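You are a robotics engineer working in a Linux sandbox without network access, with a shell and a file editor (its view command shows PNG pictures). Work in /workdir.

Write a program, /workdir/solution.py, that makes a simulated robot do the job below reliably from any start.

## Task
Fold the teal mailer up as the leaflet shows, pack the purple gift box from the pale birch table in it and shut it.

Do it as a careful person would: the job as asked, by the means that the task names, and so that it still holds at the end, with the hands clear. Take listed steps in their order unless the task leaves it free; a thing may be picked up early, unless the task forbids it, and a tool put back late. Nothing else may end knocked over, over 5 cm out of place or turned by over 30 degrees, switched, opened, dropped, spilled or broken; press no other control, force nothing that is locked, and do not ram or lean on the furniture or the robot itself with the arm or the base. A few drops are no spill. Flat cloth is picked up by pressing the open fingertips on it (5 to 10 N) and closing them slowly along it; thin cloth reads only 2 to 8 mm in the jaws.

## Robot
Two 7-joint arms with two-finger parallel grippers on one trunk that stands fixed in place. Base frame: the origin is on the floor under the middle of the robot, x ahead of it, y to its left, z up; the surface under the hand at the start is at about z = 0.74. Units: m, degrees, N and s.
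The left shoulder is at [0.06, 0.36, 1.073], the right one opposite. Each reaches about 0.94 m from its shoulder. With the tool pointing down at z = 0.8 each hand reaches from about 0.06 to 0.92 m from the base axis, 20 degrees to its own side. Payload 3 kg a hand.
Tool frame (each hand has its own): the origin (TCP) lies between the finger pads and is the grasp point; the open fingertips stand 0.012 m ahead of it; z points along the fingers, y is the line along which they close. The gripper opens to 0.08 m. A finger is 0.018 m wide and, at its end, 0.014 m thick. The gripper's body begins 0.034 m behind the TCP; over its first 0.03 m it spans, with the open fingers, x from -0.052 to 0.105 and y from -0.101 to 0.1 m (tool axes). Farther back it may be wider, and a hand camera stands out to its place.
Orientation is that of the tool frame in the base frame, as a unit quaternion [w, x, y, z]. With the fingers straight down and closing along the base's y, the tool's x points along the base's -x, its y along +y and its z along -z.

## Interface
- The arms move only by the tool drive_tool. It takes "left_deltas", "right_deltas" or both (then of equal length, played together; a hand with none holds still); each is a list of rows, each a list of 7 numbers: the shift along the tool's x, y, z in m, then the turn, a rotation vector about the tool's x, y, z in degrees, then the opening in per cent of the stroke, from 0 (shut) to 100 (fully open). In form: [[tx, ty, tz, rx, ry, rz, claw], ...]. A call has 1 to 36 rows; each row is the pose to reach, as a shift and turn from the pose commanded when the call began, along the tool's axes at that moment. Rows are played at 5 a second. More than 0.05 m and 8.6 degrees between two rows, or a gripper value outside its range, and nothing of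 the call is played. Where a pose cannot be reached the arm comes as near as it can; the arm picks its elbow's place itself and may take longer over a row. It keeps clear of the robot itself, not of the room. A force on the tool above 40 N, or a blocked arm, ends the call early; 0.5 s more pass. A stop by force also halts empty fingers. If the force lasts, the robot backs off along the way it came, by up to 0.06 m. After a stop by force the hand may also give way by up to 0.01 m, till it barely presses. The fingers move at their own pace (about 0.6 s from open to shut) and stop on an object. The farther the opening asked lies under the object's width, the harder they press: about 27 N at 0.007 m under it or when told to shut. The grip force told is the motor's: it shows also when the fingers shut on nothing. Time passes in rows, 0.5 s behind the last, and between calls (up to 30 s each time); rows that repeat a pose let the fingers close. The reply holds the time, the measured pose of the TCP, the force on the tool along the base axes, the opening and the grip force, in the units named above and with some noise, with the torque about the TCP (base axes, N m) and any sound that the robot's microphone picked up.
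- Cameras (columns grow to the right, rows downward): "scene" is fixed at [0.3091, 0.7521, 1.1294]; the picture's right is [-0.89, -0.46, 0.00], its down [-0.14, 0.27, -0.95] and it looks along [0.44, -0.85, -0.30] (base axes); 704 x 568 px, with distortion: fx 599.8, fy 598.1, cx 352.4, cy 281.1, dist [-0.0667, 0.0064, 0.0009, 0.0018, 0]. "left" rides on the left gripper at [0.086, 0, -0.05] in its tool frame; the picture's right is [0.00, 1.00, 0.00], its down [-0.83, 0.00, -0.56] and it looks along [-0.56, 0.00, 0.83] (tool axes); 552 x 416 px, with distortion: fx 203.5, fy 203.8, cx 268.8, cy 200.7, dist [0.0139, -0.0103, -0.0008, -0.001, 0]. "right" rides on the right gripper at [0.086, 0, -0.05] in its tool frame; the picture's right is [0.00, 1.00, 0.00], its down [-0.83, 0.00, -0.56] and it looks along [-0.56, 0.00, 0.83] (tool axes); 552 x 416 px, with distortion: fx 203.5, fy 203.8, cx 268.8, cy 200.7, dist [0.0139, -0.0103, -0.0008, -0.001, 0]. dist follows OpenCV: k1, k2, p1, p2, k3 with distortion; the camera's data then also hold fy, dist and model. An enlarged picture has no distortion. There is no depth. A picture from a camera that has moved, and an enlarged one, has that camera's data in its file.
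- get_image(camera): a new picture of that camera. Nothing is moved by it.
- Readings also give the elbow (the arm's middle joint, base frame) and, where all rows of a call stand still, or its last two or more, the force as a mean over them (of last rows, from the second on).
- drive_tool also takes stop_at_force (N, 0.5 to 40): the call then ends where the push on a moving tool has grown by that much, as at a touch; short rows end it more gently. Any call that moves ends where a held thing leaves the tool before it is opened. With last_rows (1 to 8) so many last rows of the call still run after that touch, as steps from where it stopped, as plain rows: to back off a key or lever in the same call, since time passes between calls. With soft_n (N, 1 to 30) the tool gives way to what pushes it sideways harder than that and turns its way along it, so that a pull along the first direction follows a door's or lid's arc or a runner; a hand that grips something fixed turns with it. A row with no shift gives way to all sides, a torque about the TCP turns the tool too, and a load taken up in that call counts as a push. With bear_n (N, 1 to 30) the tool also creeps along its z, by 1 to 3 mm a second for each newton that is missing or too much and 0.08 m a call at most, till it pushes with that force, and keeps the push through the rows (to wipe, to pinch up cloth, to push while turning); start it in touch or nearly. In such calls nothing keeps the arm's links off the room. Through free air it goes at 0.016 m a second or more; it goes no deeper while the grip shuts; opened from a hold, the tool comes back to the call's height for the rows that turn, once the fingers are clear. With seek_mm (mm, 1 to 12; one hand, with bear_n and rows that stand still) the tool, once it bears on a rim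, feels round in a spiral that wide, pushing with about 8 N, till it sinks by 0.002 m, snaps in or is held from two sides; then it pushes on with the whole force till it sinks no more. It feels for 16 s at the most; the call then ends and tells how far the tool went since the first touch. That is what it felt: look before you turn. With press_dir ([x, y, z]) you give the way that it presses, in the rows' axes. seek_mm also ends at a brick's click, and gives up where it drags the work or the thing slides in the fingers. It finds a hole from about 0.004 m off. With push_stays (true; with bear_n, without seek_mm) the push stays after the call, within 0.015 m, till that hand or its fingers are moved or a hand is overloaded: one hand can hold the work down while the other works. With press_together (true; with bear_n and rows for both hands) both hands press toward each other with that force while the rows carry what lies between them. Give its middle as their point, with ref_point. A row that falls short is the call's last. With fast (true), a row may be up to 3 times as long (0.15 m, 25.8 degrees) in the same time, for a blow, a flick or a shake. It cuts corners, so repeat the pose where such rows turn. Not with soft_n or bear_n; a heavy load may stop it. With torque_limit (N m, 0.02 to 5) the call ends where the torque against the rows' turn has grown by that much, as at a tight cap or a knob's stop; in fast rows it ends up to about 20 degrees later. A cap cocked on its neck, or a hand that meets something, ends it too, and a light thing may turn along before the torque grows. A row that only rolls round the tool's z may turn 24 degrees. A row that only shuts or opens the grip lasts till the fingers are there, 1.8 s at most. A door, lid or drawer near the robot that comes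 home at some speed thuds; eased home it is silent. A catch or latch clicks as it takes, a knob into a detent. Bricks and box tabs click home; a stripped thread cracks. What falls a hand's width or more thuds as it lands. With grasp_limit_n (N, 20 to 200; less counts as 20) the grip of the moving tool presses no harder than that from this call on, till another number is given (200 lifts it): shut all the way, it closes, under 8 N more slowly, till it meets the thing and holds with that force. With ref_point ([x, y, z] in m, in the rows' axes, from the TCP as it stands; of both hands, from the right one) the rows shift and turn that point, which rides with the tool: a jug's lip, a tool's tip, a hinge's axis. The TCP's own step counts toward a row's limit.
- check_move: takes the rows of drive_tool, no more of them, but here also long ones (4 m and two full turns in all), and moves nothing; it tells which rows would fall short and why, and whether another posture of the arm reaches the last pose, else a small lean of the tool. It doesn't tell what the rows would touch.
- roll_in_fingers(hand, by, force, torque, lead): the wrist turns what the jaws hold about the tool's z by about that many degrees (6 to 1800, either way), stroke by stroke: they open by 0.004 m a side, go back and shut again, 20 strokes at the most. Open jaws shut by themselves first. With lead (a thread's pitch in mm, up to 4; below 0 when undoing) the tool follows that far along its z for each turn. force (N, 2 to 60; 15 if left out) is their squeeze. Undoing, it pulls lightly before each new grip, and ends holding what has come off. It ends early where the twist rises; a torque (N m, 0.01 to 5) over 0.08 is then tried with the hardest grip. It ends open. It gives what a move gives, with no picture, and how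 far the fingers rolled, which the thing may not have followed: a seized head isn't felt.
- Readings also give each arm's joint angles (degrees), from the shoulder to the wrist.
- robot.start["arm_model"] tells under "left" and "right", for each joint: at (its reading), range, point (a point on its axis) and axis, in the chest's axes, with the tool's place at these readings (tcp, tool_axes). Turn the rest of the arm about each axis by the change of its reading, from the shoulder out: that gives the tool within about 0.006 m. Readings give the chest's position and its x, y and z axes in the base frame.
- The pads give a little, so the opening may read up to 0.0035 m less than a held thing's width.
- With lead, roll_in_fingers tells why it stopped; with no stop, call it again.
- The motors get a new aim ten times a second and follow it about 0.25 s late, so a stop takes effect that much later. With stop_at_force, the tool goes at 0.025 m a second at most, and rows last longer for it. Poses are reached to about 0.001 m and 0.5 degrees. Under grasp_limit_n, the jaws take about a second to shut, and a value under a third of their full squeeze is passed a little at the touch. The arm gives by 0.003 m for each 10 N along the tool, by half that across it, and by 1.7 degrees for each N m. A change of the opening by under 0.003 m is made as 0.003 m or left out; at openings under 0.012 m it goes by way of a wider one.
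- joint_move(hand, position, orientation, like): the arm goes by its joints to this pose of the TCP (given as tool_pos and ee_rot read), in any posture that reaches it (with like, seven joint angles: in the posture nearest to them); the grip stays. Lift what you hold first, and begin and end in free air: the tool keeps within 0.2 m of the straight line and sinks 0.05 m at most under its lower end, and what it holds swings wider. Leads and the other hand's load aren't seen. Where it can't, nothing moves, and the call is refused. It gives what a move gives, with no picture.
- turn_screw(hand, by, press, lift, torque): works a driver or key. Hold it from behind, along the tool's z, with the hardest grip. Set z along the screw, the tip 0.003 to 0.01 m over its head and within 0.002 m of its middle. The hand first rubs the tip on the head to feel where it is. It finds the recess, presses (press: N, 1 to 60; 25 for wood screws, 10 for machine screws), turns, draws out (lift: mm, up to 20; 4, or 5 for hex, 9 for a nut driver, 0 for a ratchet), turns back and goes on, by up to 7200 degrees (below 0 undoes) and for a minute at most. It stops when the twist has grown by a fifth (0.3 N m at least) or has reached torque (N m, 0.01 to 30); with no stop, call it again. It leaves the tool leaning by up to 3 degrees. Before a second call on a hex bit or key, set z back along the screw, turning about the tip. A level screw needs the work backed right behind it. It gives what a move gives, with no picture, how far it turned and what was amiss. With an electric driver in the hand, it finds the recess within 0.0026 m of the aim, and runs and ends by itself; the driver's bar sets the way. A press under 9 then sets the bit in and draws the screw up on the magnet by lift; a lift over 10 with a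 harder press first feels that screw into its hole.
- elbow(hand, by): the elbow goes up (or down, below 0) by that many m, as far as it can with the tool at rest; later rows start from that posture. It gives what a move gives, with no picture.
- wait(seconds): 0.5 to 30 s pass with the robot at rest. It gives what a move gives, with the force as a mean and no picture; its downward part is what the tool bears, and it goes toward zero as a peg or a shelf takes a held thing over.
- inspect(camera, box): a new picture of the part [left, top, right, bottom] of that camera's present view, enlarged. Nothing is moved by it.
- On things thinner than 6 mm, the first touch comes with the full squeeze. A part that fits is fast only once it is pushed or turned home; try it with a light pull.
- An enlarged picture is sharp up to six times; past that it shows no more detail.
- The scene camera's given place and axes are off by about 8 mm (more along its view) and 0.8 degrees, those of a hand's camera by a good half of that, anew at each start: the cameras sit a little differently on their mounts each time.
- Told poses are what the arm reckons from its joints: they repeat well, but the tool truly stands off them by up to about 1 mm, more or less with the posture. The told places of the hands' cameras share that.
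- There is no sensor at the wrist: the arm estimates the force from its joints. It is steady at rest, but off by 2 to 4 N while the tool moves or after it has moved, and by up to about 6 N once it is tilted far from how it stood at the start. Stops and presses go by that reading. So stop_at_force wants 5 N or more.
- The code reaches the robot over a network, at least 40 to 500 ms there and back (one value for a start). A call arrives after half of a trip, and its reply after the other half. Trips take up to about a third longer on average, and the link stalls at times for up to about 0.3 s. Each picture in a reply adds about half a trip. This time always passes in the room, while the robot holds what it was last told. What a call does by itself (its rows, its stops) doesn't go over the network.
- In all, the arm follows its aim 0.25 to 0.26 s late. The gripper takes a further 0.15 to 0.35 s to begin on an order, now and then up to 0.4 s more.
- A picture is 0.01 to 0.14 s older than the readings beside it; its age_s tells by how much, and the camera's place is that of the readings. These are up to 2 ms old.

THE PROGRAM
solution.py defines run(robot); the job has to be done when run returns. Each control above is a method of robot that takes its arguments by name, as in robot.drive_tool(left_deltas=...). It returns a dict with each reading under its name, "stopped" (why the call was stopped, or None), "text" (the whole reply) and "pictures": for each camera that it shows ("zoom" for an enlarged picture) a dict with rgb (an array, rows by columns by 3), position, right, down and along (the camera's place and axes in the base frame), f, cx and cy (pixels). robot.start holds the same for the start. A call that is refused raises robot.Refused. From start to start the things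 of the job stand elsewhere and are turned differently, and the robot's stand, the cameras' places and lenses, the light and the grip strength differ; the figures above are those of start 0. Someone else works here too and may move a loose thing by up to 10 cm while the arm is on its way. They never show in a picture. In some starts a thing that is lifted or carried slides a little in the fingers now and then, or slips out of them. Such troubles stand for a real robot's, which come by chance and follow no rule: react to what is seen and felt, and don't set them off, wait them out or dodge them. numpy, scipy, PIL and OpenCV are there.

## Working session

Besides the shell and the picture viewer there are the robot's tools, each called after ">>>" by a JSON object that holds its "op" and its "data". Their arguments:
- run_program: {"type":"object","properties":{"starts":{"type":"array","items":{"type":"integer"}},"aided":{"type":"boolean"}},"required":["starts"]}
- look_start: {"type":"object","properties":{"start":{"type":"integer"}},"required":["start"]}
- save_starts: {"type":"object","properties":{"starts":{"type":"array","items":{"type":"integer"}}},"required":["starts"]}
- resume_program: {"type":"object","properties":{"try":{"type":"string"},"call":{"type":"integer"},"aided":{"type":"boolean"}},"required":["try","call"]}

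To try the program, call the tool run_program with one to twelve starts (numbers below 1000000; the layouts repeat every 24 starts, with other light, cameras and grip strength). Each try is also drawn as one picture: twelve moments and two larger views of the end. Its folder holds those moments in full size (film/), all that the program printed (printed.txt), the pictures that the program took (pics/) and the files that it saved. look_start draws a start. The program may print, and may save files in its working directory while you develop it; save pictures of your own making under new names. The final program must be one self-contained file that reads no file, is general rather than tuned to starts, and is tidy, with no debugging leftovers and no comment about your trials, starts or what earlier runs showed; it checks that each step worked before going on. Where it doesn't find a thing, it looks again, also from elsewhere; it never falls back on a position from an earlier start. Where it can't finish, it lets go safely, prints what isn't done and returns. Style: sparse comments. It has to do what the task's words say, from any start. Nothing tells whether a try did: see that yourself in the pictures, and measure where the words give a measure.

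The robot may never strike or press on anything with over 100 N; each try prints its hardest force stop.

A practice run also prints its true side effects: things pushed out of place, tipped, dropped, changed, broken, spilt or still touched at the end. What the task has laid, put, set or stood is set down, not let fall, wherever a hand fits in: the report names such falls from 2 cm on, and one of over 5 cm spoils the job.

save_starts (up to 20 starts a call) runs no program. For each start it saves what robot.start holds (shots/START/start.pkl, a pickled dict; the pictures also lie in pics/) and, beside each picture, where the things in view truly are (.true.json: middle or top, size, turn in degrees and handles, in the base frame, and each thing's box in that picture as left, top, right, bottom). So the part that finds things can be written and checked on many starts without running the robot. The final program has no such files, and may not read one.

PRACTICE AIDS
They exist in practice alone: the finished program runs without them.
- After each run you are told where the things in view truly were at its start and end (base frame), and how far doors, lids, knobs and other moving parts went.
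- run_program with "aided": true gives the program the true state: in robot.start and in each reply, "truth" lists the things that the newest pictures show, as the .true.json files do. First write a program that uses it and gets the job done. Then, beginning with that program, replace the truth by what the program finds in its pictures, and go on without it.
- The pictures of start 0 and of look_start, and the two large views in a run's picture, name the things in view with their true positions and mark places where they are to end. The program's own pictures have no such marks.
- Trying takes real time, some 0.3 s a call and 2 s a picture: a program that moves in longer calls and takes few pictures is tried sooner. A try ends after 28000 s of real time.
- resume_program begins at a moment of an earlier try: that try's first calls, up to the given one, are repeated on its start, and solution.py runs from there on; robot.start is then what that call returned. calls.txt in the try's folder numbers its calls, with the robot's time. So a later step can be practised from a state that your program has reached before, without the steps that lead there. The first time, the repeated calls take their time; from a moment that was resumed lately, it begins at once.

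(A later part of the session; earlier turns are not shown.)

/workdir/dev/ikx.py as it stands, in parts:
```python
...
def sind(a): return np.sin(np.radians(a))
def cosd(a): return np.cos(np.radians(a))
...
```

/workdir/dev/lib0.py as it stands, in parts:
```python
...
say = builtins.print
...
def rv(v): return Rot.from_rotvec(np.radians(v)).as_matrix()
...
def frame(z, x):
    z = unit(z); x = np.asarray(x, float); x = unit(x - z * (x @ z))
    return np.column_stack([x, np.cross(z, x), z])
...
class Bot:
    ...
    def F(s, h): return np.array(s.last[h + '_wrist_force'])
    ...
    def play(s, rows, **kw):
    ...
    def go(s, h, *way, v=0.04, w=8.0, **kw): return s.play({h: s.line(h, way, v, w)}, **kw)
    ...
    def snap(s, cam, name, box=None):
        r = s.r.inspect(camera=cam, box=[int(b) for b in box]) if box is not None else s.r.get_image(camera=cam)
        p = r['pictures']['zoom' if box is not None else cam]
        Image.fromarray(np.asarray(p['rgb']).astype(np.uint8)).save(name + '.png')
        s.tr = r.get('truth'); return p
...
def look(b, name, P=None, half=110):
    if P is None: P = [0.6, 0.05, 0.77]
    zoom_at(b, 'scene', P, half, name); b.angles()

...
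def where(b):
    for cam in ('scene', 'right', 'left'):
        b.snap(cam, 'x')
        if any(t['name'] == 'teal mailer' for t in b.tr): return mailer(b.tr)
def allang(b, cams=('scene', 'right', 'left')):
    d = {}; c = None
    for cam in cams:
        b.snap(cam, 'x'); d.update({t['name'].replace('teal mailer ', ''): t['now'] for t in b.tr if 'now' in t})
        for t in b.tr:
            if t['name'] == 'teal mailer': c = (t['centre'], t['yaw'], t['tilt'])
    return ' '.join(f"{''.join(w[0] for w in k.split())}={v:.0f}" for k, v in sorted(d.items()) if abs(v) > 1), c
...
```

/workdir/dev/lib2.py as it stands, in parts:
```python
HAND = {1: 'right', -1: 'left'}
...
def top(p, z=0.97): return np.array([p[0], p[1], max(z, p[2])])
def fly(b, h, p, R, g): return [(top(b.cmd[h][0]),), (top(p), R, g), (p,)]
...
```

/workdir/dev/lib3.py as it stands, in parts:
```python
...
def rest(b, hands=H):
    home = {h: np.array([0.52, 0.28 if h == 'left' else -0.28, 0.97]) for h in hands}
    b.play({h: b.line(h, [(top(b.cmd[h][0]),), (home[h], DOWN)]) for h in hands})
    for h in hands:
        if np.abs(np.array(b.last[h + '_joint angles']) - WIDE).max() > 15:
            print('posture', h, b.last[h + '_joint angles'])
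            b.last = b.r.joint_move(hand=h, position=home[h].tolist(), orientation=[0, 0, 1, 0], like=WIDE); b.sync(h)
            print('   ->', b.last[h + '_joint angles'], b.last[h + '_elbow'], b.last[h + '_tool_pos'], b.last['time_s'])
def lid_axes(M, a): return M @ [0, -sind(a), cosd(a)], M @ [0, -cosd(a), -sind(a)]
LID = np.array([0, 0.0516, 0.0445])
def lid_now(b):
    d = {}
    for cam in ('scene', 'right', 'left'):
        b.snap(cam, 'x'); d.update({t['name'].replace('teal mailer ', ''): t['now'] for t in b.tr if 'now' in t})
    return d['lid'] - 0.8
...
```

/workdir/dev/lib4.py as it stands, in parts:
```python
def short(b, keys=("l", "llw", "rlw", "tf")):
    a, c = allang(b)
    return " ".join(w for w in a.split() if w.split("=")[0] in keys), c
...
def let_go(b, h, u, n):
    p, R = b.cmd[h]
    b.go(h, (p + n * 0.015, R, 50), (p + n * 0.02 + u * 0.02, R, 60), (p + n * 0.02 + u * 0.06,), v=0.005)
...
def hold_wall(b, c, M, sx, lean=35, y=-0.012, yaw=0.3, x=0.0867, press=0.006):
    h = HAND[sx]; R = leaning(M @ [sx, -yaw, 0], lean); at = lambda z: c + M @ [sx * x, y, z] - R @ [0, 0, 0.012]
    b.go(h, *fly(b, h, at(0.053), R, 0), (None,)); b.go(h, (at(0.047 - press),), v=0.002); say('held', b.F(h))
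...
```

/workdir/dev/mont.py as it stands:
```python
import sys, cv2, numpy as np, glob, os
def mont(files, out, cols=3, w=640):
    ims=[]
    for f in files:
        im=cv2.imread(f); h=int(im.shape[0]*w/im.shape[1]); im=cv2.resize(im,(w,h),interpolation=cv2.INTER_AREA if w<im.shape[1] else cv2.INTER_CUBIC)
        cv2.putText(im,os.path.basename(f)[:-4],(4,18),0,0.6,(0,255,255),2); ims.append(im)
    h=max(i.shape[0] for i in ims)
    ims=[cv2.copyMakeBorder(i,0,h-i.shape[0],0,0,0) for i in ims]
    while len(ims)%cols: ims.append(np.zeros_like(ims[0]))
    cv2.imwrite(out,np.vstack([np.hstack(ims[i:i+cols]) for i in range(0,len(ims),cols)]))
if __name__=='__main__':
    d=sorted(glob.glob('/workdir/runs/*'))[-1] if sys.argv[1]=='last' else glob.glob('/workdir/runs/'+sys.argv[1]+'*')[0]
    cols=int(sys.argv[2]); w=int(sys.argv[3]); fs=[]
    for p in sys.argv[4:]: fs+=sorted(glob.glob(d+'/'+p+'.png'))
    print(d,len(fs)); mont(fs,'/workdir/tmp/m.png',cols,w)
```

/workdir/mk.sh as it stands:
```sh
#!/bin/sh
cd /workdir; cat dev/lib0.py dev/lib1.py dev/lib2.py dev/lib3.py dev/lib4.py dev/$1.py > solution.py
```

>>> {"op": "resume_program", "data": {"try": "040_start0", "call": 281, "aided": true}}

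```text
start 0: the program ran to its end; ended at 536 s after 104 calls; force stops 0; side effects: none; picture: runs/050_start0/film.png
truly, at the start (base frame, m): teal mailer middle [0.604, 0.042, 0.741], turned -89.0 degrees; gift box middle [0.67, -0.192, 0.75], turned -89.0 degrees; teal mailer inside top [0.608, 0.042, 0.742], turned -89.0 degrees; gift box middle [0.69, -0.28, 0.75], turned 3.0 degrees; teal mailer left inner wall middle [0.602, 0.198, 0.741], turned to 0.0 degrees (shut 90.0, open 0.0); teal mailer left wall top middle [0.602, 0.174, 0.741], turned to 0.0 degrees (shut 90.0, open 0.0); teal mailer right inner wall middle [0.605, -0.114, 0.741], turned to 0.0 degrees (shut 90.0, open 0.0); teal mailer left outer wall middle [0.603, 0.15, 0.741], turned to -0.0 degrees (shut 90.0, open 0.0); teal mailer right wall top middle [0.605, -0.091, 0.741], turned to 0.0 degrees (shut 90.0, open 0.0); teal mailer left back ear middle [0.674, 0.147, 0.741], turned to 0.0 degrees (shut 90.0, open 0.0); teal mailer left front ear middle [0.531, 0.146, 0.741], turned to -0.0 degrees (shut 90.0, open 0.0); teal mailer right outer wall middle [0.605, -0.066, 0.741], turned to -0.0 degrees (shut 90.0, open 0.0); gift box middle [0.69, 0.4, 0.75], turned 5.0 degrees; teal mailer right front ear middle [0.533, -0.064, 0.741], turned to -0.0 degrees (shut 90.0, open 0.0); teal mailer right back ear middle [0.676, -0.063, 0.741], turned to 0.0 degrees (shut 90.0, open 0.0); teal mailer left lid wing middle [0.75, 0.136, 0.741], turned to 0.0 degrees (shut 90.0, open 0.0)
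truly, at the end (base frame, m): teal mailer middle [0.561, 0.058, 0.741], turned -86.0 degrees; gift box middle [0.67, -0.192, 0.75], turned -89.0 degrees; teal mailer inside top [0.565, 0.058, 0.742], turned -86.0 degrees; teal mailer left lid wing middle [0.599, 0.134, 0.839], turned to 103.5 degrees (shut 90.0, open 0.0); teal mailer left wall top middle [0.555, 0.141, 0.785], turned to 87.4 degrees (shut 90.0, open 0.0); teal mailer left outer wall middle [0.555, 0.144, 0.763], turned to 89.4 degrees (shut 90.0, open 0.0); teal mailer tuck flap middle [0.607, 0.061, 0.887], turned to 88.8 degrees (shut 90.0, open 0.0); teal mailer left inner wall middle [0.556, 0.138, 0.764], turned to 91.7 degrees (shut 90.0, open 0.0); teal mailer lid middle [0.619, 0.062, 0.834], turned to -9.2 degrees (shut 90.0, open 0.0); gift box middle [0.69, -0.28, 0.75], turned 3.0 degrees; gift box middle [0.69, 0.4, 0.75], turned 5.0 degrees; teal mailer front wall middle [0.511, 0.054, 0.763], turned to 90.0 degrees (shut 90.0, open 0.0); teal mailer right lid wing middle [0.609, -0.015, 0.839], turned to 95.1 degrees (shut 90.0, open 0.0); teal mailer back wall middle [0.612, 0.061, 0.763], turned to 90.9 degrees (shut 90.0, open 0.0); teal mailer right wall top middle [0.567, -0.026, 0.785], turned to 89.7 degrees (shut 90.0, open 0.0); teal mailer right outer wall middle [0.568, -0.028, 0.763], turned to 89.4 degrees (shut 90.0, open 0.0)
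truly, parts that move: teal mailer left inner wall turns from 90 (shut) to 0 (open) degrees: 0 at the start, 0 to 91.7 on the way, 91.7 at the end; teal mailer left wall top turns from 90 (shut) to 0 (open) degrees: 0 at the start, 0 to 87.4 on the way, 87.4 at the end; teal mailer right inner wall turns from 90 (shut) to 0 (open) degrees: 0 at the start, 0 to 89.4 on the way, 89.4 at the end; teal mailer left outer wall turns from 90 (shut) to 0 (open) degrees: -0 at the start, -0 to 89.4 on the way, 89.4 at the end; teal mailer right wall top turns from 90 (shut) to 0 (open) degrees: 0 at the start, 0 to 89.7 on the way, 89.7 at the end; teal mailer left back ear turns from 90 (shut) to 0 (open) degrees: 0 at the start, 0 to 89.4 on the way, 89.4 at the end; teal mailer left front ear turns from 90 (shut) to 0 (open) degrees: -0 at the start, -0 to 89.4 on the way, 89.4 at the end; teal mailer right outer wall turns from 90 (shut) to 0 (open) degrees: -0 at the start, -0 to 89.4 on the way, 89.4 at the end
pinch 0.0019 0.0019 l=-25 tf=1 ([0.557, 0.06, 0.744], -90.0, 3)
turned [-0.1  0.4  5.3] [1.6 0.6 3.5] llw=52 l=-27 rlw=52 tf=1 ([0.559, 0.061, 0.742], -90.0, 1)
free llw=25 l=-26 rlw=25 tf=1 ([0.559, 0.06, 0.741], -90.0, 0)
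55 0.034 [ 1.3 -2.3 -2.4] llw=25 l=-28 rlw=52 tf=1 ([0.559, 0.06, 0.741], -90.0, 0)
90 0.034 [-0.4 -2.9 -2.1] llw=25 l=-27 rlw=88 tf=1 ([0.559, 0.06, 0.741], -90.0, 0)
150 0.0163 [-0.1 -3.4 -1.5] llw=25 l=-28 rlw=148 tf=1 ([0.559, 0.06, 0.741], -90.0, 0)
shut 0.0048 [-0.9 -2.4 -1.8] llw=25 l=-27 rlw=172 tf=1 ([0.559, 0.06, 0.741], -90.0, 0)
55 0.034 [0.1 3.6 0.4] llw=54 l=-28 rlw=95 tf=1 ([0.559, 0.06, 0.741], -91.0, 0)
90 0.0337 [1.1 3.8 0.3] llw=89 l=-27 tf=1 ([0.559, 0.06, 0.741], -91.0, 0)
150 0.0155 [0.  4.4 0.1] llw=150 l=-29 rlw=95 tf=1 ([0.559, 0.06, 0.741], -91.0, 0)
shut 0.0048 [-1.9  3.5 -0.3] llw=172 l=-27 rlw=95 tf=1 ([0.559, 0.06, 0.741], -91.0, 0)
up [2.3 0.6 2.4] llw=172 l=-2 rlw=95 tf=1 ([0.563, 0.056, 0.742], -88.0, 0)
at 0.034 [-0.6  0.1 -0.7] llw=172 l=-2 rlw=95 tf=1 ([0.563, 0.056, 0.742], -88.0, 0)
fw 0.0333 [ 4.5 -1.3  1. ] l=1 rlw=95 tf=59 ([0.564, 0.056, 0.742], -89.0, 1)
90 0.0337 [ 0.8 -0.4  3.5] rlw=95 tf=92 ([0.565, 0.057, 0.741], -88.0, 0)
150 0.0189 [ 2.8 -0.2  4.8] rlw=95 tf=146 ([0.565, 0.056, 0.741], -87.0, 0)
shut 0.0144 [-2.8 -3.2  3.7] rlw=95 tf=157 ([0.566, 0.056, 0.741], -87.0, 0)
free rlw=95 tf=89 ([0.564, 0.056, 0.741], -87.0, 0)
free bw=91 fw=90 lfe=89 liw=92 llw=104 low=89 lwt=87 l=-9 rlw=95 row=89 rwt=90 tf=89 ([0.561, 0.058, 0.741], -86.0, 0)
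```

```bash
cd /workdir && grep -n "drive_tool\|joint_move" runs/050_start0/calls.txt | tail -22 | tr '\n' ';'; cat >> dev/lib4.py <<'E'
def tuck(b, c, M, hold=0):
    h = 'right'; e, n = lid_axes(M, 0); ex = M @ [1, 0, 0]; o = c + M @ LID + e * 0.0995 - ex * 0.015; L = 0.038; T = 0.0135
    R = frame(-e * cosd(15) - ex * sind(15), ex); lead = R @ [0.009, 0, 0.012]
    rep = lambda s: say(s, b.last[h + '_width'], b.F(h), *short(b))
    def at(uu, pad, w=0.03): return o + e * uu + n * (pad - w / 2) - lead, R, w / 0.0008
    b.go(h, *fly(b, h, *at(0.06, -0.011 - T)), (None,), at(L - 0.010, -0.011 - T))
    b.go(h, at(L - 0.010, -0.004 - T), at(L - 0.010, 0.014 - T), at(0.02, 0.03 - T), at(0.008, L + 0.001 - T), at(-0.003, L + 0.001 - T), v=0.004); rep(95)
    let_go(b, 'left', -ex, n); rep('left off')
    rows = []
    for phi in np.linspace(100, 150, 10):
        r = np.interp(phi, [90, 150], [L - 0.0125, L - 0.008]); pad = r * sind(phi) + 0.001
        rows.append(at(r * cosd(phi), pad, pad + 0.002))
    b.play({h: rows}); rep(150)
    for t in hold:
        b.go(h, at(-(L - 0.006), 0.002, 0), *[(None,)] * 5); rep('shut')
        if t: b.last = b.r.wait(seconds=t)
        b.go(h, at(-0.015, 0.025, 0.027), at(0.005, 0.028, 0.03), v=0.005); say('after', t, *short(b))
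        if t != hold[-1]: b.play({h: rows})
    b.go(h, at(0.05, 0.028))
E
cat > dev/e28.py <<'E'
def main(robot):
    b = Bot(robot); b.grip['left'] = 0; c, M = np.array([0.559, 0.06, 0.74]), rv([0, 0, -91])
    tuck(b, c, M, (0, 0.5, 10, 30)); rest(b); say('free', *allang(b)); look(b, 'w2', c + Z * 0.06, 110)
E
./mk.sh e28
```

```text
317:317 459.8 s drive_tool;321:321 462.5 s drive_tool;325:325 467.3 s drive_tool;326:326 471.9 s drive_tool;327:327 473.1 s joint_move;332:332 478.0 s drive_tool;333:333 479.4 s drive_tool;334:334 484.6 s drive_tool;335:335 486.9 s drive_tool;339:339 489.6 s drive_tool;343:343 493.1 s drive_tool;347:347 495.8 s drive_tool;351:351 500.1 s drive_tool;352:352 502.4 s drive_tool;356:356 507.3 s drive_tool;360:360 511.4 s drive_tool;364:364 514.3 s drive_tool;368:368 518.4 s drive_tool;372:372 521.0 s drive_tool;376:376 525.8 s drive_tool;380:380 530.5 s drive_tool;381:381 534.7 s drive_tool;
```

>>> {"op": "resume_program", "data": {"try": "050_start0", "call": 355, "aided": true}}

```text
start 0: the program ran to its end; ended at 602 s after 58 calls; force stops 0; side effects: none; picture: runs/051_start0/film.png
truly, at the start (base frame, m): teal mailer middle [0.604, 0.042, 0.741], turned -89.0 degrees; gift box middle [0.67, -0.192, 0.75], turned -89.0 degrees; teal mailer inside top [0.608, 0.042, 0.742], turned -89.0 degrees; gift box middle [0.69, -0.28, 0.75], turned 3.0 degrees; teal mailer left inner wall middle [0.602, 0.198, 0.741], turned to 0.0 degrees (shut 90.0, open 0.0); teal mailer left wall top middle [0.602, 0.174, 0.741], turned to 0.0 degrees (shut 90.0, open 0.0); teal mailer right inner wall middle [0.605, -0.114, 0.741], turned to 0.0 degrees (shut 90.0, open 0.0); teal mailer left outer wall middle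 [0.603, 0.15, 0.741], turned to -0.0 degrees (shut 90.0, open 0.0); teal mailer right wall top middle [0.605, -0.091, 0.741], turned to 0.0 degrees (shut 90.0, open 0.0); teal mailer left back ear middle [0.674, 0.147, 0.741], turned to 0.0 degrees (shut 90.0, open 0.0); teal mailer left front ear middle [0.531, 0.146, 0.741], turned to -0.0 degrees (shut 90.0, open 0.0); teal mailer right outer wall middle [0.605, -0.066, 0.741], turned to -0.0 degrees (shut 90.0, open 0.0); gift box middle [0.69, 0.4, 0.75], turned 5.0 degrees; teal mailer right front ear middle [0.533, -0.064, 0.741], turned to -0.0 degrees (shut 90.0, open 0.0); teal mailer right back ear middle [0.676, -0.063, 0.741], turned to 0.0 degrees (shut 90.0, open 0.0); teal mailer left lid wing middle [0.75, 0.136, 0.741], turned to 0.0 degrees (shut 90.0, open 0.0)
truly, at the end (base frame, m): teal mailer middle [0.673, 0.052, 0.741], turned -99.0 degrees; gift box middle [0.67, -0.192, 0.75], turned -89.0 degrees; teal mailer inside top [0.677, 0.051, 0.742], turned -99.0 degrees; teal mailer left lid wing middle [0.694, 0.123, 0.82], turned to 103.2 degrees (shut 90.0, open 0.0); gift box middle [0.69, -0.28, 0.75], turned 3.0 degrees; teal mailer tuck flap middle [0.65, 0.055, 0.864], turned to 67.8 degrees (shut 90.0, open 0.0); teal mailer left front ear middle [0.658, 0.139, 0.761], turned to 89.4 degrees (shut 90.0, open 0.0); teal mailer left wall top middle [0.687, 0.134, 0.785], turned to 87.4 degrees (shut 90.0, open 0.0); teal mailer left outer wall middle [0.687, 0.137, 0.763], turned to 89.4 degrees (shut 90.0, open 0.0); gift box middle [0.69, 0.4, 0.75], turned 5.0 degrees; teal mailer left inner wall middle [0.686, 0.131, 0.764], turned to 91.7 degrees (shut 90.0, open 0.0); teal mailer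 front wall middle [0.623, 0.06, 0.763], turned to 90.0 degrees (shut 90.0, open 0.0); teal mailer lid middle [0.696, 0.048, 0.827], turned to 33.0 degrees (shut 90.0, open 0.0); teal mailer right lid wing middle [0.669, -0.025, 0.82], turned to 95.4 degrees (shut 90.0, open 0.0); teal mailer right wall top middle [0.66, -0.031, 0.785], turned to 89.7 degrees (shut 90.0, open 0.0); teal mailer right outer wall middle [0.659, -0.033, 0.763], turned to 89.4 degrees (shut 90.0, open 0.0)
truly, parts that move: teal mailer left inner wall turns from 90 (shut) to 0 (open) degrees: 0 at the start, 0 to 91.7 on the way, 91.7 at the end; teal mailer left wall top turns from 90 (shut) to 0 (open) degrees: 0 at the start, 0 to 87.4 on the way, 87.4 at the end; teal mailer right inner wall turns from 90 (shut) to 0 (open) degrees: 0 at the start, 0 to 89.4 on the way, 89.4 at the end; teal mailer left outer wall turns from 90 (shut) to 0 (open) degrees: -0 at the start, -0 to 89.4 on the way, 89.4 at the end; teal mailer right wall top turns from 90 (shut) to 0 (open) degrees: 0 at the start, 0 to 89.7 on the way, 89.7 at the end; teal mailer left back ear turns from 90 (shut) to 0 (open) degrees: 0 at the start, 0 to 89.4 on the way, 89.4 at the end; teal mailer left front ear turns from 90 (shut) to 0 (open) degrees: -0 at the start, -0 to 89.4 on the way, 89.4 at the end; teal mailer right outer wall turns from 90 (shut) to 0 (open) degrees: -0 at the start, -0 to 89.4 on the way, 89.4 at the end
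95 0.0296 [ 0.7 -0.6  3.8] llw=172 rlw=96 tf=94 ([0.565, 0.056, 0.741], -88.0, 0)
left off 0.03 [ 0.6 -0.2  1.8] llw=103 l=-1 rlw=96 tf=98 ([0.559, 0.055, 0.741], -86.0, 0)
150 0.0204 [-0.6  0.5  4.5] llw=103 l=48 rlw=96 tf=117 ([0.569, 0.055, 0.769], -86.0, 34)
shut 0.0189 [-1.5  0.7  2.4] llw=103 l=63 rlw=96 tf=117 ([0.577, 0.056, 0.778], -86.0, 47)
after 0 llw=103 l=34 rlw=95 tf=68 ([0.62, 0.058, 0.741], -88.0, 0)
shut 0.0 [-1.6  0.   0. ] llw=103 l=47 rlw=95 tf=68 ([0.634, 0.057, 0.741], -93.0, 0)
after 0.5 llw=103 l=34 rlw=95 tf=68 ([0.64, 0.057, 0.741], -92.0, 0)
shut 0.0 [-1.   0.   1.4] llw=103 l=42 rlw=95 tf=68 ([0.656, 0.056, 0.741], -93.0, 0)
after 10 llw=103 l=34 rlw=95 tf=68 ([0.656, 0.056, 0.741], -93.0, 0)
shut 0.0 [-1.5  0.3  0.6] llw=103 l=34 rlw=95 tf=68 ([0.67, 0.052, 0.741], -99.0, 0)
after 30 llw=103 l=33 rlw=95 tf=68 ([0.673, 0.052, 0.741], -99.0, 0)
free fw=90 liw=92 llw=103 low=89 lwt=87 l=33 riw=89 rlw=95 row=89 rwt=90 tf=68 ([0.673, 0.052, 0.741], -99.0, 0)
```

```bash
cd /workdir && cat > dev/e28.py <<'E'
def main(robot):
    b = Bot(robot); b.grip['left'] = 20; c, M = np.array([0.559, 0.06, 0.74]), rv([0, 0, -91]); sx = -1; a = -28.5
    h = HAND[sx]; e, n = lid_axes(M, a); u = M @ [sx, 0, 0]; o = c + M @ (LID + [sx * 0.078, 0, 0]) + e * 0.047; L = 0.035
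    R = frame(-u * sind(66) - e * cosd(66), -u); lead = R @ [0.009, 0, 0.012]
    def at(uu, pad, w=0.034): return o + u * uu + n * (pad - w / 2) - lead, R, w / 0.0008
    rows = []
    for phi in np.linspace(95, 150, 10):
        r = np.interp(phi, [90, 150], [L - 0.0105, L - 0.008]); pad = r * sind(phi) + 0.001
        rows.append(at(r * cosd(phi), pad, pad + np.interp(phi, [100, 140], [0.009, 0.002])))
    A = lambda: allang(b, ('left',))[0].split('llw=')[1].split()[0]
    for k, ts in ((9, []), (9, [10]), (9, [30]), (10, []), (10, [5]), (10, [10]), (10, [30]), (10, [30, 30, 30]), (10, [30] * 8)):
        if k == 10: b.go(h, at(-(L - 0.006), 0.002, 0), *[(None,)] * 3)
        for t in ts: b.last = b.r.wait(seconds=t)
        m = A(); b.play({h: rows[::-1] + [at(0.01, 0.0245)]}); r = A(); b.last = b.r.wait(seconds=20); say(k, sum(ts), m, r, A())
        b.play({h: rows})
E
./mk.sh e28
```

```text
(no output)
```

>>> {"op": "resume_program", "data": {"try": "050_start0", "call": 343, "aided": true}}

```text
start 0: the program ran to its end; ended at 1171 s after 76 calls; force stops 0; side effects: po box is still touched; po box left dust is still touched; picture: runs/052_start0/film.png
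truly, at the start (base frame, m): teal mailer middle [0.604, 0.042, 0.741], turned -89.0 degrees; gift box middle [0.67, -0.192, 0.75], turned -89.0 degrees; teal mailer inside top [0.608, 0.042, 0.742], turned -89.0 degrees; gift box middle [0.69, -0.28, 0.75], turned 3.0 degrees; teal mailer left inner wall middle [0.602, 0.198, 0.741], turned to 0.0 degrees (shut 90.0, open 0.0); teal mailer left wall top middle [0.602, 0.174, 0.741], turned to 0.0 degrees (shut 90.0, open 0.0); teal mailer right inner wall middle [0.605, -0.114, 0.741], turned to 0.0 degrees (shut 90.0, open 0.0); teal mailer left outer wall middle [0.603, 0.15, 0.741], turned to -0.0 degrees (shut 90.0, open 0.0); teal mailer right wall top middle [0.605, -0.091, 0.741], turned to 0.0 degrees (shut 90.0, open 0.0); teal mailer left back ear middle [0.674, 0.147, 0.741], turned to 0.0 degrees (shut 90.0, open 0.0); teal mailer left front ear middle [0.531, 0.146, 0.741], turned to -0.0 degrees (shut 90.0, open 0.0); teal mailer right outer wall middle [0.605, -0.066, 0.741], turned to -0.0 degrees (shut 90.0, open 0.0); gift box middle [0.69, 0.4, 0.75], turned 5.0 degrees; teal mailer right front ear middle [0.533, -0.064, 0.741], turned to -0.0 degrees (shut 90.0, open 0.0); teal mailer right back ear middle [0.676, -0.063, 0.741], turned to 0.0 degrees (shut 90.0, open 0.0); teal mailer left lid wing middle [0.75, 0.136, 0.741], turned to 0.0 degrees (shut 90.0, open 0.0)
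truly, at the end (base frame, m): teal mailer middle [0.558, 0.062, 0.741], turned -88.0 degrees; gift box middle [0.67, -0.192, 0.75], turned -89.0 degrees; teal mailer inside top [0.562, 0.062, 0.742], turned -88.0 degrees; teal mailer left lid wing middle [0.63, 0.128, 0.833], turned to 154.9 degrees (shut 90.0, open 0.0); teal mailer front wall middle [0.507, 0.06, 0.763], turned to 90.0 degrees (shut 90.0, open 0.0); teal mailer right front ear middle [0.532, -0.022, 0.761], turned to 89.4 degrees (shut 90.0, open 0.0); teal mailer right inner wall middle [0.561, -0.019, 0.764], turned to 89.4 degrees (shut 90.0, open 0.0); teal mailer right outer wall middle [0.562, -0.024, 0.763], turned to 89.4 degrees (shut 90.0, open 0.0); teal mailer lid middle [0.636, 0.065, 0.827], turned to -31.5 degrees (shut 90.0, open 0.0); teal mailer right wall top middle [0.561, -0.021, 0.785], turned to 89.6 degrees (shut 90.0, open 0.0); teal mailer left back ear middle [0.585, 0.147, 0.762], turned to 89.4 degrees (shut 90.0, open 0.0); teal mailer back wall middle [0.61, 0.064, 0.763], turned to 89.3 degrees (shut 90.0, open 0.0); teal mailer left wall top middle [0.555, 0.146, 0.785], turned to 87.4 degrees (shut 90.0, open 0.0); teal mailer left inner wall middle [0.555, 0.143, 0.764], turned to 91.7 degrees (shut 90.0, open 0.0); teal mailer left outer wall middle [0.555, 0.148, 0.763], turned to 89.4 degrees (shut 90.0, open 0.0); teal mailer tuck flap middle [0.673, 0.066, 0.886], turned to 1.0 degrees (shut 90.0, open 0.0)
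truly, parts that move: teal mailer left inner wall turns from 90 (shut) to 0 (open) degrees: 0 at the start, 0 to 91.7 on the way, 91.7 at the end; teal mailer left wall top turns from 90 (shut) to 0 (open) degrees: 0 at the start, 0 to 87.4 on the way, 87.4 at the end; teal mailer right inner wall turns from 90 (shut) to 0 (open) degrees: 0 at the start, 0 to 89.4 on the way, 89.4 at the end; teal mailer left outer wall turns from 90 (shut) to 0 (open) degrees: -0 at the start, -0 to 89.4 on the way, 89.4 at the end; teal mailer right wall top turns from 90 (shut) to 0 (open) degrees: 0 at the start, 0 to 89.7 on the way, 89.6 at the end; teal mailer left back ear turns from 90 (shut) to 0 (open) degrees: 0 at the start, 0 to 89.4 on the way, 89.4 at the end; teal mailer left front ear turns from 90 (shut) to 0 (open) degrees: -0 at the start, -0 to -0 on the way, -0 at the end; teal mailer right outer wall turns from 90 (shut) to 0 (open) degrees: -0 at the start, -0 to 89.4 on the way, 89.4 at the end
9 0 150 79 79
9 10 149 88 88
9 30 149 89 89
10 0 172 96 96
10 5 172 103 103
10 10 172 104 104
10 30 172 104 104
10 90 172 104 104
10 240 172 104 104
```

```bash
cd /workdir && cat >> dev/lib4.py <<'E'
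def gift(b):
    for cam in ('scene', 'right', 'left'):
        b.snap(cam, 'x'); g = [t for t in b.tr if t['name'] == 'gift box' and abs(abs(t['yaw']) - 4) > 1.5]
        if g: return g[0]
def pack(b, c, M, g):
    h = 'right'; gx = rv([0, 0, g['yaw']])[:, 0]; gx = gx if gx @ [-0.3, -1, 0] > 0 else -gx; R = frame(-Z, gx); p = np.array([*g['centre'][:2], 0.74 + 0.025])
    b.go(h, *fly(b, h, p + Z * 0.04, R, 95), (None,), (p,)); b.go(h, (None, None, 0), *[(None,)] * 6, grasp_limit_n=20); say('grip', b.last['right_width'], b.last['right_finger_force'])
    b.go(h, (p + Z * 0.06,))
    hold_wall(b, c, M, -1, lean=40, y=-0.02, press=0.007); say(*short(b))
    R = frame(-Z, M @ [1, 0, 0]); at = lambda y, z: (c + M @ [0, y, 0.027 + z], R)
    rep = lambda s: say(s, b.last[h + '_width'], b.F(h), b.F('left'), *short(b))
    b.go(h, (top(p, 0.88),), at(-0.10, 0.11), at(-0.09, 0.052)); rep('front')
    b.go(h, at(-0.04, 0.052), v=0.008); rep('mid')
    b.go(h, at(0, 0.052), v=0.008); rep('over'); look(b, 'p0', c + Z * 0.06, 110)
    for z in (0.03, 0.012, 0.006, 0.003, 0.001):
        b.go(h, at(0, z), v=0.004); rep(z)
    look(b, 'p1', c + Z * 0.06, 110)
    b.go(h, (None, None, 68), *[(None,)] * 4, grasp_limit_n=200); rep('open')
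    b.go(h, at(0, 0.04), at(-0.04, 0.052), at(-0.09, 0.06), v=0.008); rep('out'); say(gift(b))
    rest(b); look(b, 'p2', c + Z * 0.06, 110); say(*allang(b))
E
cat > dev/e29.py <<'E'
def main(robot):
    b = Bot(robot); c, M = where(b); pack(b, c, M, gift(b))
E
./mk.sh e29; tail -1 runs/050_start0/calls.txt
```

```text
385 535.7 s inspect
```

>>> {"op": "resume_program", "data": {"try": "050_start0", "call": 384, "aided": true}}

```text
start 0: the program ran to its end; ended at 541 s after 3 calls; force stops 1, the hardest at 40 N; side effects: po purple is still touched; picture: runs/053_start0/film.png
truly, at the start (base frame, m): teal mailer middle [0.604, 0.042, 0.741], turned -89.0 degrees; gift box middle [0.67, -0.192, 0.75], turned -89.0 degrees; teal mailer inside top [0.608, 0.042, 0.742], turned -89.0 degrees; gift box middle [0.69, -0.28, 0.75], turned 3.0 degrees; teal mailer left inner wall middle [0.602, 0.198, 0.741], turned to 0.0 degrees (shut 90.0, open 0.0); teal mailer left wall top middle [0.602, 0.174, 0.741], turned to 0.0 degrees (shut 90.0, open 0.0); teal mailer right inner wall middle [0.605, -0.114, 0.741], turned to 0.0 degrees (shut 90.0, open 0.0); teal mailer left outer wall middle [0.603, 0.15, 0.741], turned to -0.0 degrees (shut 90.0, open 0.0); teal mailer right wall top middle [0.605, -0.091, 0.741], turned to 0.0 degrees (shut 90.0, open 0.0); teal mailer left back ear middle [0.674, 0.147, 0.741], turned to 0.0 degrees (shut 90.0, open 0.0); teal mailer left front ear middle [0.531, 0.146, 0.741], turned to -0.0 degrees (shut 90.0, open 0.0); teal mailer right outer wall middle [0.605, -0.066, 0.741], turned to -0.0 degrees (shut 90.0, open 0.0); gift box middle [0.69, 0.4, 0.75], turned 5.0 degrees; teal mailer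 right front ear middle [0.533, -0.064, 0.741], turned to -0.0 degrees (shut 90.0, open 0.0); teal mailer right back ear middle [0.676, -0.063, 0.741], turned to 0.0 degrees (shut 90.0, open 0.0); teal mailer left lid wing middle [0.75, 0.136, 0.741], turned to 0.0 degrees (shut 90.0, open 0.0)
truly, at the end (base frame, m): teal mailer middle [0.558, 0.054, 0.741], turned -88.0 degrees; gift box middle [0.729, -0.191, 0.75], turned -90.0 degrees; teal mailer inside top [0.562, 0.054, 0.742], turned -88.0 degrees; gift box middle [0.69, -0.28, 0.75], turned 3.0 degrees; teal mailer right back ear middle [0.591, -0.028, 0.761], turned to 89.4 degrees (shut 90.0, open 0.0); teal mailer right outer wall middle [0.562, -0.032, 0.763], turned to 89.4 degrees (shut 90.0, open 0.0); teal mailer right wall top middle [0.562, -0.029, 0.785], turned to 89.7 degrees (shut 90.0, open 0.0); teal mailer right lid wing middle [0.604, -0.02, 0.839], turned to 95.4 degrees (shut 90.0, open 0.0); teal mailer right inner wall middle [0.562, -0.027, 0.764], turned to 89.4 degrees (shut 90.0, open 0.0); teal mailer left lid wing middle [0.598, 0.13, 0.839], turned to 103.6 degrees (shut 90.0, open 0.0); teal mailer left wall top middle [0.555, 0.138, 0.785], turned to 87.4 degrees (shut 90.0, open 0.0); teal mailer left outer wall middle [0.555, 0.14, 0.763], turned to 89.4 degrees (shut 90.0, open 0.0); teal mailer tuck flap middle [0.604, 0.056, 0.887], turned to 88.5 degrees (shut 90.0, open 0.0); teal mailer back wall middle [0.609, 0.056, 0.763], turned to 91.0 degrees (shut 90.0, open 0.0); teal mailer lid middle [0.616, 0.057, 0.834], turned to -9.1 degrees (shut 90.0, open 0.0); teal mailer front wall middle [0.508, 0.052, 0.763], turned to 90.0 degrees (shut 90.0, open 0.0)
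truly, parts that move: teal mailer left inner wall turns from 90 (shut) to 0 (open) degrees: 0 at the start, 0 to 91.7 on the way, 91.7 at the end; teal mailer left wall top turns from 90 (shut) to 0 (open) degrees: 0 at the start, 0 to 87.4 on the way, 87.4 at the end; teal mailer right inner wall turns from 90 (shut) to 0 (open) degrees: 0 at the start, 0 to 89.4 on the way, 89.4 at the end; teal mailer left outer wall turns from 90 (shut) to 0 (open) degrees: -0 at the start, -0 to 89.4 on the way, 89.4 at the end; teal mailer right wall top turns from 90 (shut) to 0 (open) degrees: 0 at the start, 0 to 89.7 on the way, 89.7 at the end; teal mailer left back ear turns from 90 (shut) to 0 (open) degrees: 0 at the start, 0 to 89.4 on the way, 89.4 at the end; teal mailer left front ear turns from 90 (shut) to 0 (open) degrees: -0 at the start, -0 to -0 on the way, -0 at the end; teal mailer right outer wall turns from 90 (shut) to 0 (open) degrees: -0 at the start, -0 to 89.4 on the way, 89.4 at the end
ABORT stopped in row 20 (right hand): the force on the tool passed its limit at 40 N (the readings are from after the stop); the commanded pose is now the measured one
```

```bash
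cd /workdir && cut -c1-420 runs/053_start0/log.txt; tail -3 runs/053_start0/calls.txt; grep -n "^#" runs/050_start0/log.txt | tail -1 | cut -c1-700; python3 dev/mont.py 053 4 420 'film/0[3-9]*' 'film/11*'
```

```text
#1 t=540.5  r p=[ 0.6707 -0.1916  0.773 ] err=[0.7 0.4 8. ] ang=[ 0.   0.  -0.1] F=[ 0.3 -0.6  1. ] M=[-0.2, -0.05, 0.2] w=0.0755 g=0.1 q=[-40  74  67 101 -78  65 -36] e=[ 0.35 -0.5   1.13]
   > stopped in row 20 (right hand): the force on the tool passed its limit at 40 N (the readings are from after the stop); the commanded pose is now the measured one
385 535.0 s get_image
386 535.4 s get_image
387 540.5 s drive_tool
37:#31 t=534.7  l p=[0.5198 0.2797 0.97  ] err=[-0.2 -0.3  0. ] ang=[-0.   0.  -0.2] F=[ 0.7 -0.8 -1.6] M=[0.17, 0.05, 0.09] w=0.0485 g=0.0 q=[-86  40  98 138 -47  60  44] e=[0.16 0.55 1.32] r p=[ 0.5193 -0.2807  0.9698] err=[-0.7 -0.7 -0.2] ang=[0.  0.1 0.1] F=[ 0.2 -1.  -0.3] M=[-0.01, 0.04, 0.07] w=0.0485 g=0.1 q=[-84  48  98 137 -54  66  48] e=[ 0.17 -0.58  1.29]
/workdir/runs/053_start0 8
```

View /workdir/tmp/m.png

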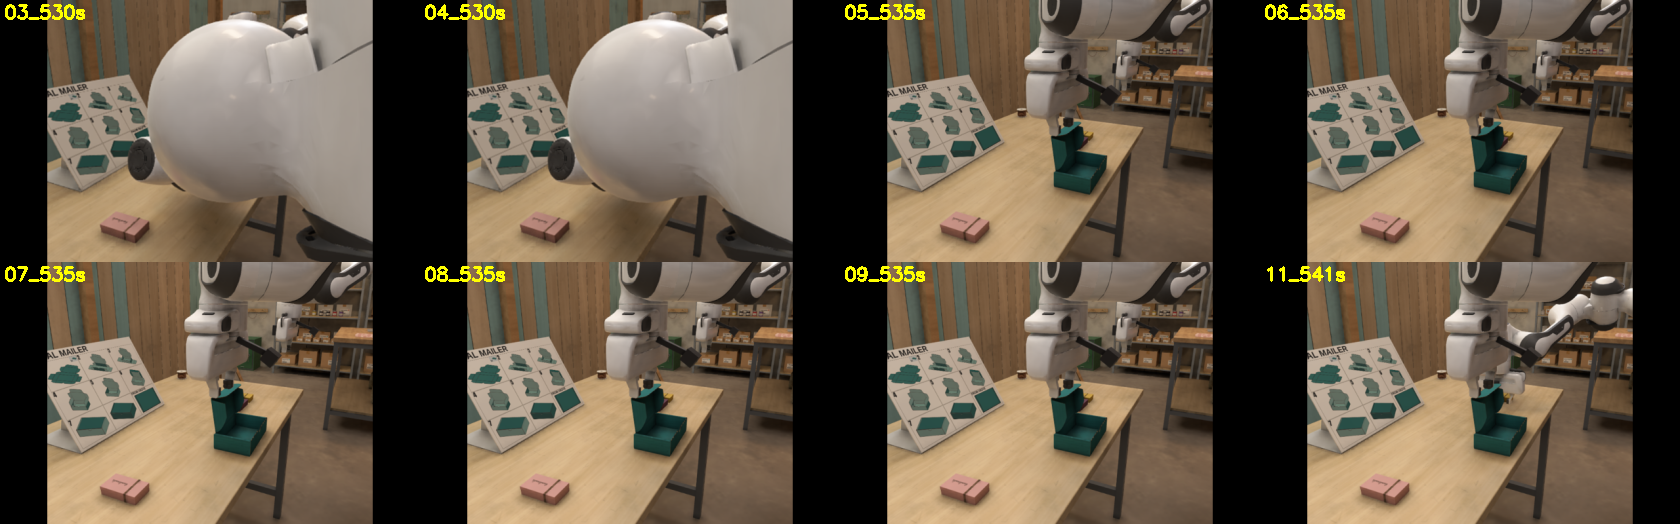

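```bash
cd /workdir && python3 - <<'E'
s=open('dev/lib4.py').read()
s=s.replace("""    h = 'right'; gx = rv([0, 0, g['yaw']])[:, 0]; gx = gx if gx @ [-0.3, -1, 0] > 0 else -gx; R = frame(-Z, gx); p = np.array([*g['centre'][:2], 0.74 + 0.025])
    b.go(h, *fly(b, h, p + Z * 0.04, R, 95), (None,), (p,)); b.go""","""    h = 'right'
    for k in range(2):
        gx = rv([0, 0, g['yaw']])[:, 0]; gx = gx if gx @ [-0.3, -1, 0] > 0 else -gx; R = frame(-Z, gx); p = np.array([*g['centre'][:2], 0.74 + 0.025])
        b.go(h, *(fly(b, h, p + Z * 0.03, R, 95) if k == 0 else [(p + Z * 0.03, R)])); g = gift(b); say(g['centre'])
    b.go(h, (p,), v=0.01); b.go""")
open('dev/lib4.py','w').write(s)
E
./mk.sh e29
```

```text
(no output)
```

>>> {"op": "resume_program", "data": {"try": "050_start0", "call": 384, "aided": true}}

```text
start 0: the program ran to its end; ended at 590 s after 65 calls; force stops 0; side effects: none; picture: runs/054_start0/film.png
truly, at the start (base frame, m): teal mailer middle [0.604, 0.042, 0.741], turned -89.0 degrees; gift box middle [0.67, -0.192, 0.75], turned -89.0 degrees; teal mailer inside top [0.608, 0.042, 0.742], turned -89.0 degrees; gift box middle [0.69, -0.28, 0.75], turned 3.0 degrees; teal mailer left inner wall middle [0.602, 0.198, 0.741], turned to 0.0 degrees (shut 90.0, open 0.0); teal mailer left wall top middle [0.602, 0.174, 0.741], turned to 0.0 degrees (shut 90.0, open 0.0); teal mailer right inner wall middle [0.605, -0.114, 0.741], turned to 0.0 degrees (shut 90.0, open 0.0); teal mailer left outer wall middle [0.603, 0.15, 0.741], turned to -0.0 degrees (shut 90.0, open 0.0); teal mailer right wall top middle [0.605, -0.091, 0.741], turned to 0.0 degrees (shut 90.0, open 0.0); teal mailer left back ear middle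 [0.674, 0.147, 0.741], turned to 0.0 degrees (shut 90.0, open 0.0); teal mailer left front ear middle [0.531, 0.146, 0.741], turned to -0.0 degrees (shut 90.0, open 0.0); teal mailer right outer wall middle [0.605, -0.066, 0.741], turned to -0.0 degrees (shut 90.0, open 0.0); gift box middle [0.69, 0.4, 0.75], turned 5.0 degrees; teal mailer right front ear middle [0.533, -0.064, 0.741], turned to -0.0 degrees (shut 90.0, open 0.0); teal mailer right back ear middle [0.676, -0.063, 0.741], turned to 0.0 degrees (shut 90.0, open 0.0); teal mailer left lid wing middle [0.75, 0.136, 0.741], turned to 0.0 degrees (shut 90.0, open 0.0)
truly, at the end (base frame, m): teal mailer middle [0.559, 0.054, 0.741], turned -87.0 degrees; gift box middle [0.558, 0.054, 0.752], turned -88.0 degrees; teal mailer inside top [0.563, 0.054, 0.742], turned -87.0 degrees; teal mailer left lid wing middle [0.625, 0.131, 0.836], turned to 103.4 degrees (shut 90.0, open 0.0); teal mailer left wall top middle [0.555, 0.138, 0.785], turned to 87.4 degrees (shut 90.0, open 0.0); teal mailer left outer wall middle [0.555, 0.14, 0.763], turned to 89.4 degrees (shut 90.0, open 0.0); teal mailer left front ear middle [0.526, 0.136, 0.761], turned to 89.4 degrees (shut 90.0, open 0.0); teal mailer left inner wall middle [0.555, 0.135, 0.764], turned to 91.6 degrees (shut 90.0, open 0.0); teal mailer left back ear middle [0.585, 0.139, 0.762], turned to 89.4 degrees (shut 90.0, open 0.0); teal mailer tuck flap middle [0.658, 0.059, 0.881], turned to 70.3 degrees (shut 90.0, open 0.0); gift box middle [0.69, -0.28, 0.75], turned 3.0 degrees; teal mailer lid middle [0.64, 0.058, 0.825], turned to -35.3 degrees (shut 90.0, open 0.0); gift box middle [0.69, 0.4, 0.75], turned 5.0 degrees; teal mailer front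 wall middle [0.508, 0.052, 0.763], turned to 90.0 degrees (shut 90.0, open 0.0); teal mailer right lid wing middle [0.632, -0.019, 0.837], turned to 95.5 degrees (shut 90.0, open 0.0); teal mailer right wall top middle [0.563, -0.029, 0.785], turned to 89.7 degrees (shut 90.0, open 0.0)
truly, parts that move: teal mailer left inner wall turns from 90 (shut) to 0 (open) degrees: 0 at the start, 0 to 91.7 on the way, 91.6 at the end; teal mailer left wall top turns from 90 (shut) to 0 (open) degrees: 0 at the start, 0 to 87.4 on the way, 87.4 at the end; teal mailer right inner wall turns from 90 (shut) to 0 (open) degrees: 0 at the start, 0 to 89.4 on the way, 89.4 at the end; teal mailer left outer wall turns from 90 (shut) to 0 (open) degrees: -0 at the start, -0 to 89.6 on the way, 89.4 at the end; teal mailer right wall top turns from 90 (shut) to 0 (open) degrees: 0 at the start, 0 to 89.7 on the way, 89.7 at the end; teal mailer left back ear turns from 90 (shut) to 0 (open) degrees: 0 at the start, 0 to 89.5 on the way, 89.4 at the end; teal mailer left front ear turns from 90 (shut) to 0 (open) degrees: -0 at the start, -0 to 89.5 on the way, 89.4 at the end; teal mailer right outer wall turns from 90 (shut) to 0 (open) degrees: -0 at the start, -0 to 89.4 on the way, 89.4 at the end
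[0.726, -0.194, 0.75]
[0.729, -0.194, 0.75]
grip 0.05 15.9
held [ 0.5 -0.7 19. ]
llw=104 l=-9 rlw=95 tf=88 ([0.558, 0.054, 0.741], -88.0, 0)
front 0.05 [ 0.6 -0.4  0.3] [-1.1  0.1 20.4] llw=103 l=-11 rlw=96 tf=88 ([0.558, 0.054, 0.741], -88.0, 0)
mid 0.05 [-1.1 -0.5 -0.5] [ 0.1 -0.6 19.6] llw=103 l=-24 rlw=96 tf=86 ([0.558, 0.054, 0.741], -88.0, 0)
over 0.05 [-1.1 -0.8 -0.6] [-0.4 -0.3 19.6] llw=103 l=-37 rlw=96 tf=67 ([0.559, 0.054, 0.741], -88.0, 0)
0.03 0.05 [-0.1  0.9  2.5] [-0.3 -0.1 19.7] llw=103 l=-40 rlw=96 tf=70 ([0.559, 0.054, 0.741], -88.0, 0)
0.012 0.05 [-0.4 -0.4  3.5] [-0.1  0.1 19.5] llw=103 l=-52 rlw=96 tf=70 ([0.559, 0.054, 0.741], -87.0, 0)
0.006 0.05 [0.  0.1 3. ] [-0.2  0.2 19.5] llw=103 l=-57 ([0.559, 0.054, 0.741], -87.0, 0)
0.003 0.05 [0.4 0.1 3.5] [-0.4  0.2 19.4] llw=103 l=-60 ([0.559, 0.054, 0.741], -87.0, 0)
0.001 0.05 [ 0.3 -0.5  3.8] [-0.2  0.1 19.5] llw=103 l=-62 ([0.559, 0.054, 0.741], -87.0, 0)
open 0.0548 [ 0.3 -0.3  3.1] [-0.3  0.2 19.2] llw=103 l=-62 rlw=96 ([0.559, 0.054, 0.741], -87.0, 0)
out 0.0548 [ 1.4 -0.2 -1. ] [-0.1 -0.2 19.4] llw=103 l=-35 tf=70 ([0.559, 0.054, 0.741], -87.0, 0)
{'name': 'gift box', 'centre': [0.558, 0.054, 0.752], 'size': [0.089, 0.051, 0.021], 'yaw': -88.0, 'tilt': 0, 'foot_top_z': [0.742, 0.763]}
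fw=90 lbe=89 lfe=89 liw=92 llw=103 low=89 lwt=87 l=-35 rlw=96 rwt=90 tf=70 ([0.559, 0.054, 0.741], -87.0, 0)
```

```bash
cd /workdir && cat >> dev/lib4.py <<'E'
def close(b, c, M, a0):
    h = 'right'; Y = M @ [0, 1, 0]; o = c + M @ (LID + [0.02, 0, 0])
    d = lambda a: -Y * sind(a) + Z * cosd(a)
    rep = lambda s: say(s, b.last[h + '_width'], b.F(h), b.F('left'), *short(b), 'click' in b.last['text'])
    def pose(P, lean, w):
        across = d(90 + lean); return P + across * w / 2 + d(lean) * 0.012, frame(-d(lean), M @ [1, 0, 0]), w / 0.0008
    def on_lid(a, r): return o + d(a) * r + d(a - 90) * (0.001 + (0.0995 - r) * np.tan(np.radians(max(-a, 0))))
    def both(a, psi, rt):
        Pr = on_lid(a, 0.07); Pf = o + d(a) * 0.0995 + d(a + psi) * rt + d(a + psi - 90) * 0.001; v = Pf - Pr
        return pose(Pr, np.degrees(np.arctan2(-v[2], -v @ Y)), np.linalg.norm(v))
    hold_wall(b, c, M, -1, lean=45, y=-0.015, yaw=0, x=0.089, press=0.008); rep('held')
    p, R, g = pose(on_lid(a0, 0.088) + Y * 0.015, 0, 0.075)
    b.go(h, *fly(b, h, p, R, g), (None,)); rep('at')
    for a1, a2 in ((a0, 0), (0, 30), (30, 60)):
        b.play({h: [pose(on_lid(a, np.interp(a, [10, 45], [0.088, 0.07])), np.interp(a, [30, 60], [0, -5]), 0.075) for a in np.linspace(a1, a2, 9)]}); rep(a2)
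    b.play({h: [pose(on_lid(60, 0.07), -5, w) for w in np.linspace(0.075, 0.05, 7)]}); rep('near')
    b.play({h: [both(np.interp(t, [60, 110], [60, 62]), t, 0.026) for t in np.linspace(56, 110, 14)]}); rep('tucked'); look(b, 'c0', c + Z * 0.06, 110)
    b.play({h: [both(a, 108, np.interp(a, [62, 73], [0.026, 0.019])) for a in np.linspace(62, 73, 8)]}); rep('in')
    b.play({h: [pose(on_lid(np.interp(t, [0, 1], [73, 80]), 0.07), 22 - 22 * t, 0.03 + 0.03 * t) for t in np.linspace(0, 1, 8)]}); rep('open'); look(b, 'c1', c + Z * 0.06, 110)
    for a in (85, 88, 90, 92, 94):
        b.go(h, pose(on_lid(a, 0.07), 0, 0.06), v=0.002); rep(a)
    rest(b); look(b, 'c2', c + Z * 0.06, 110); say(*allang(b))
E
cat > dev/e30.py <<'E'
def main(robot):
    b = Bot(robot); c, M = where(b); close(b, c, M, lid_now(b))
E
./mk.sh e30; tail -5 runs/054_start0/calls.txt
```

```text
445 588.8 s get_image
446 589.0 s inspect
447 589.4 s get_image
448 589.8 s get_image
449 590.0 s get_image
```

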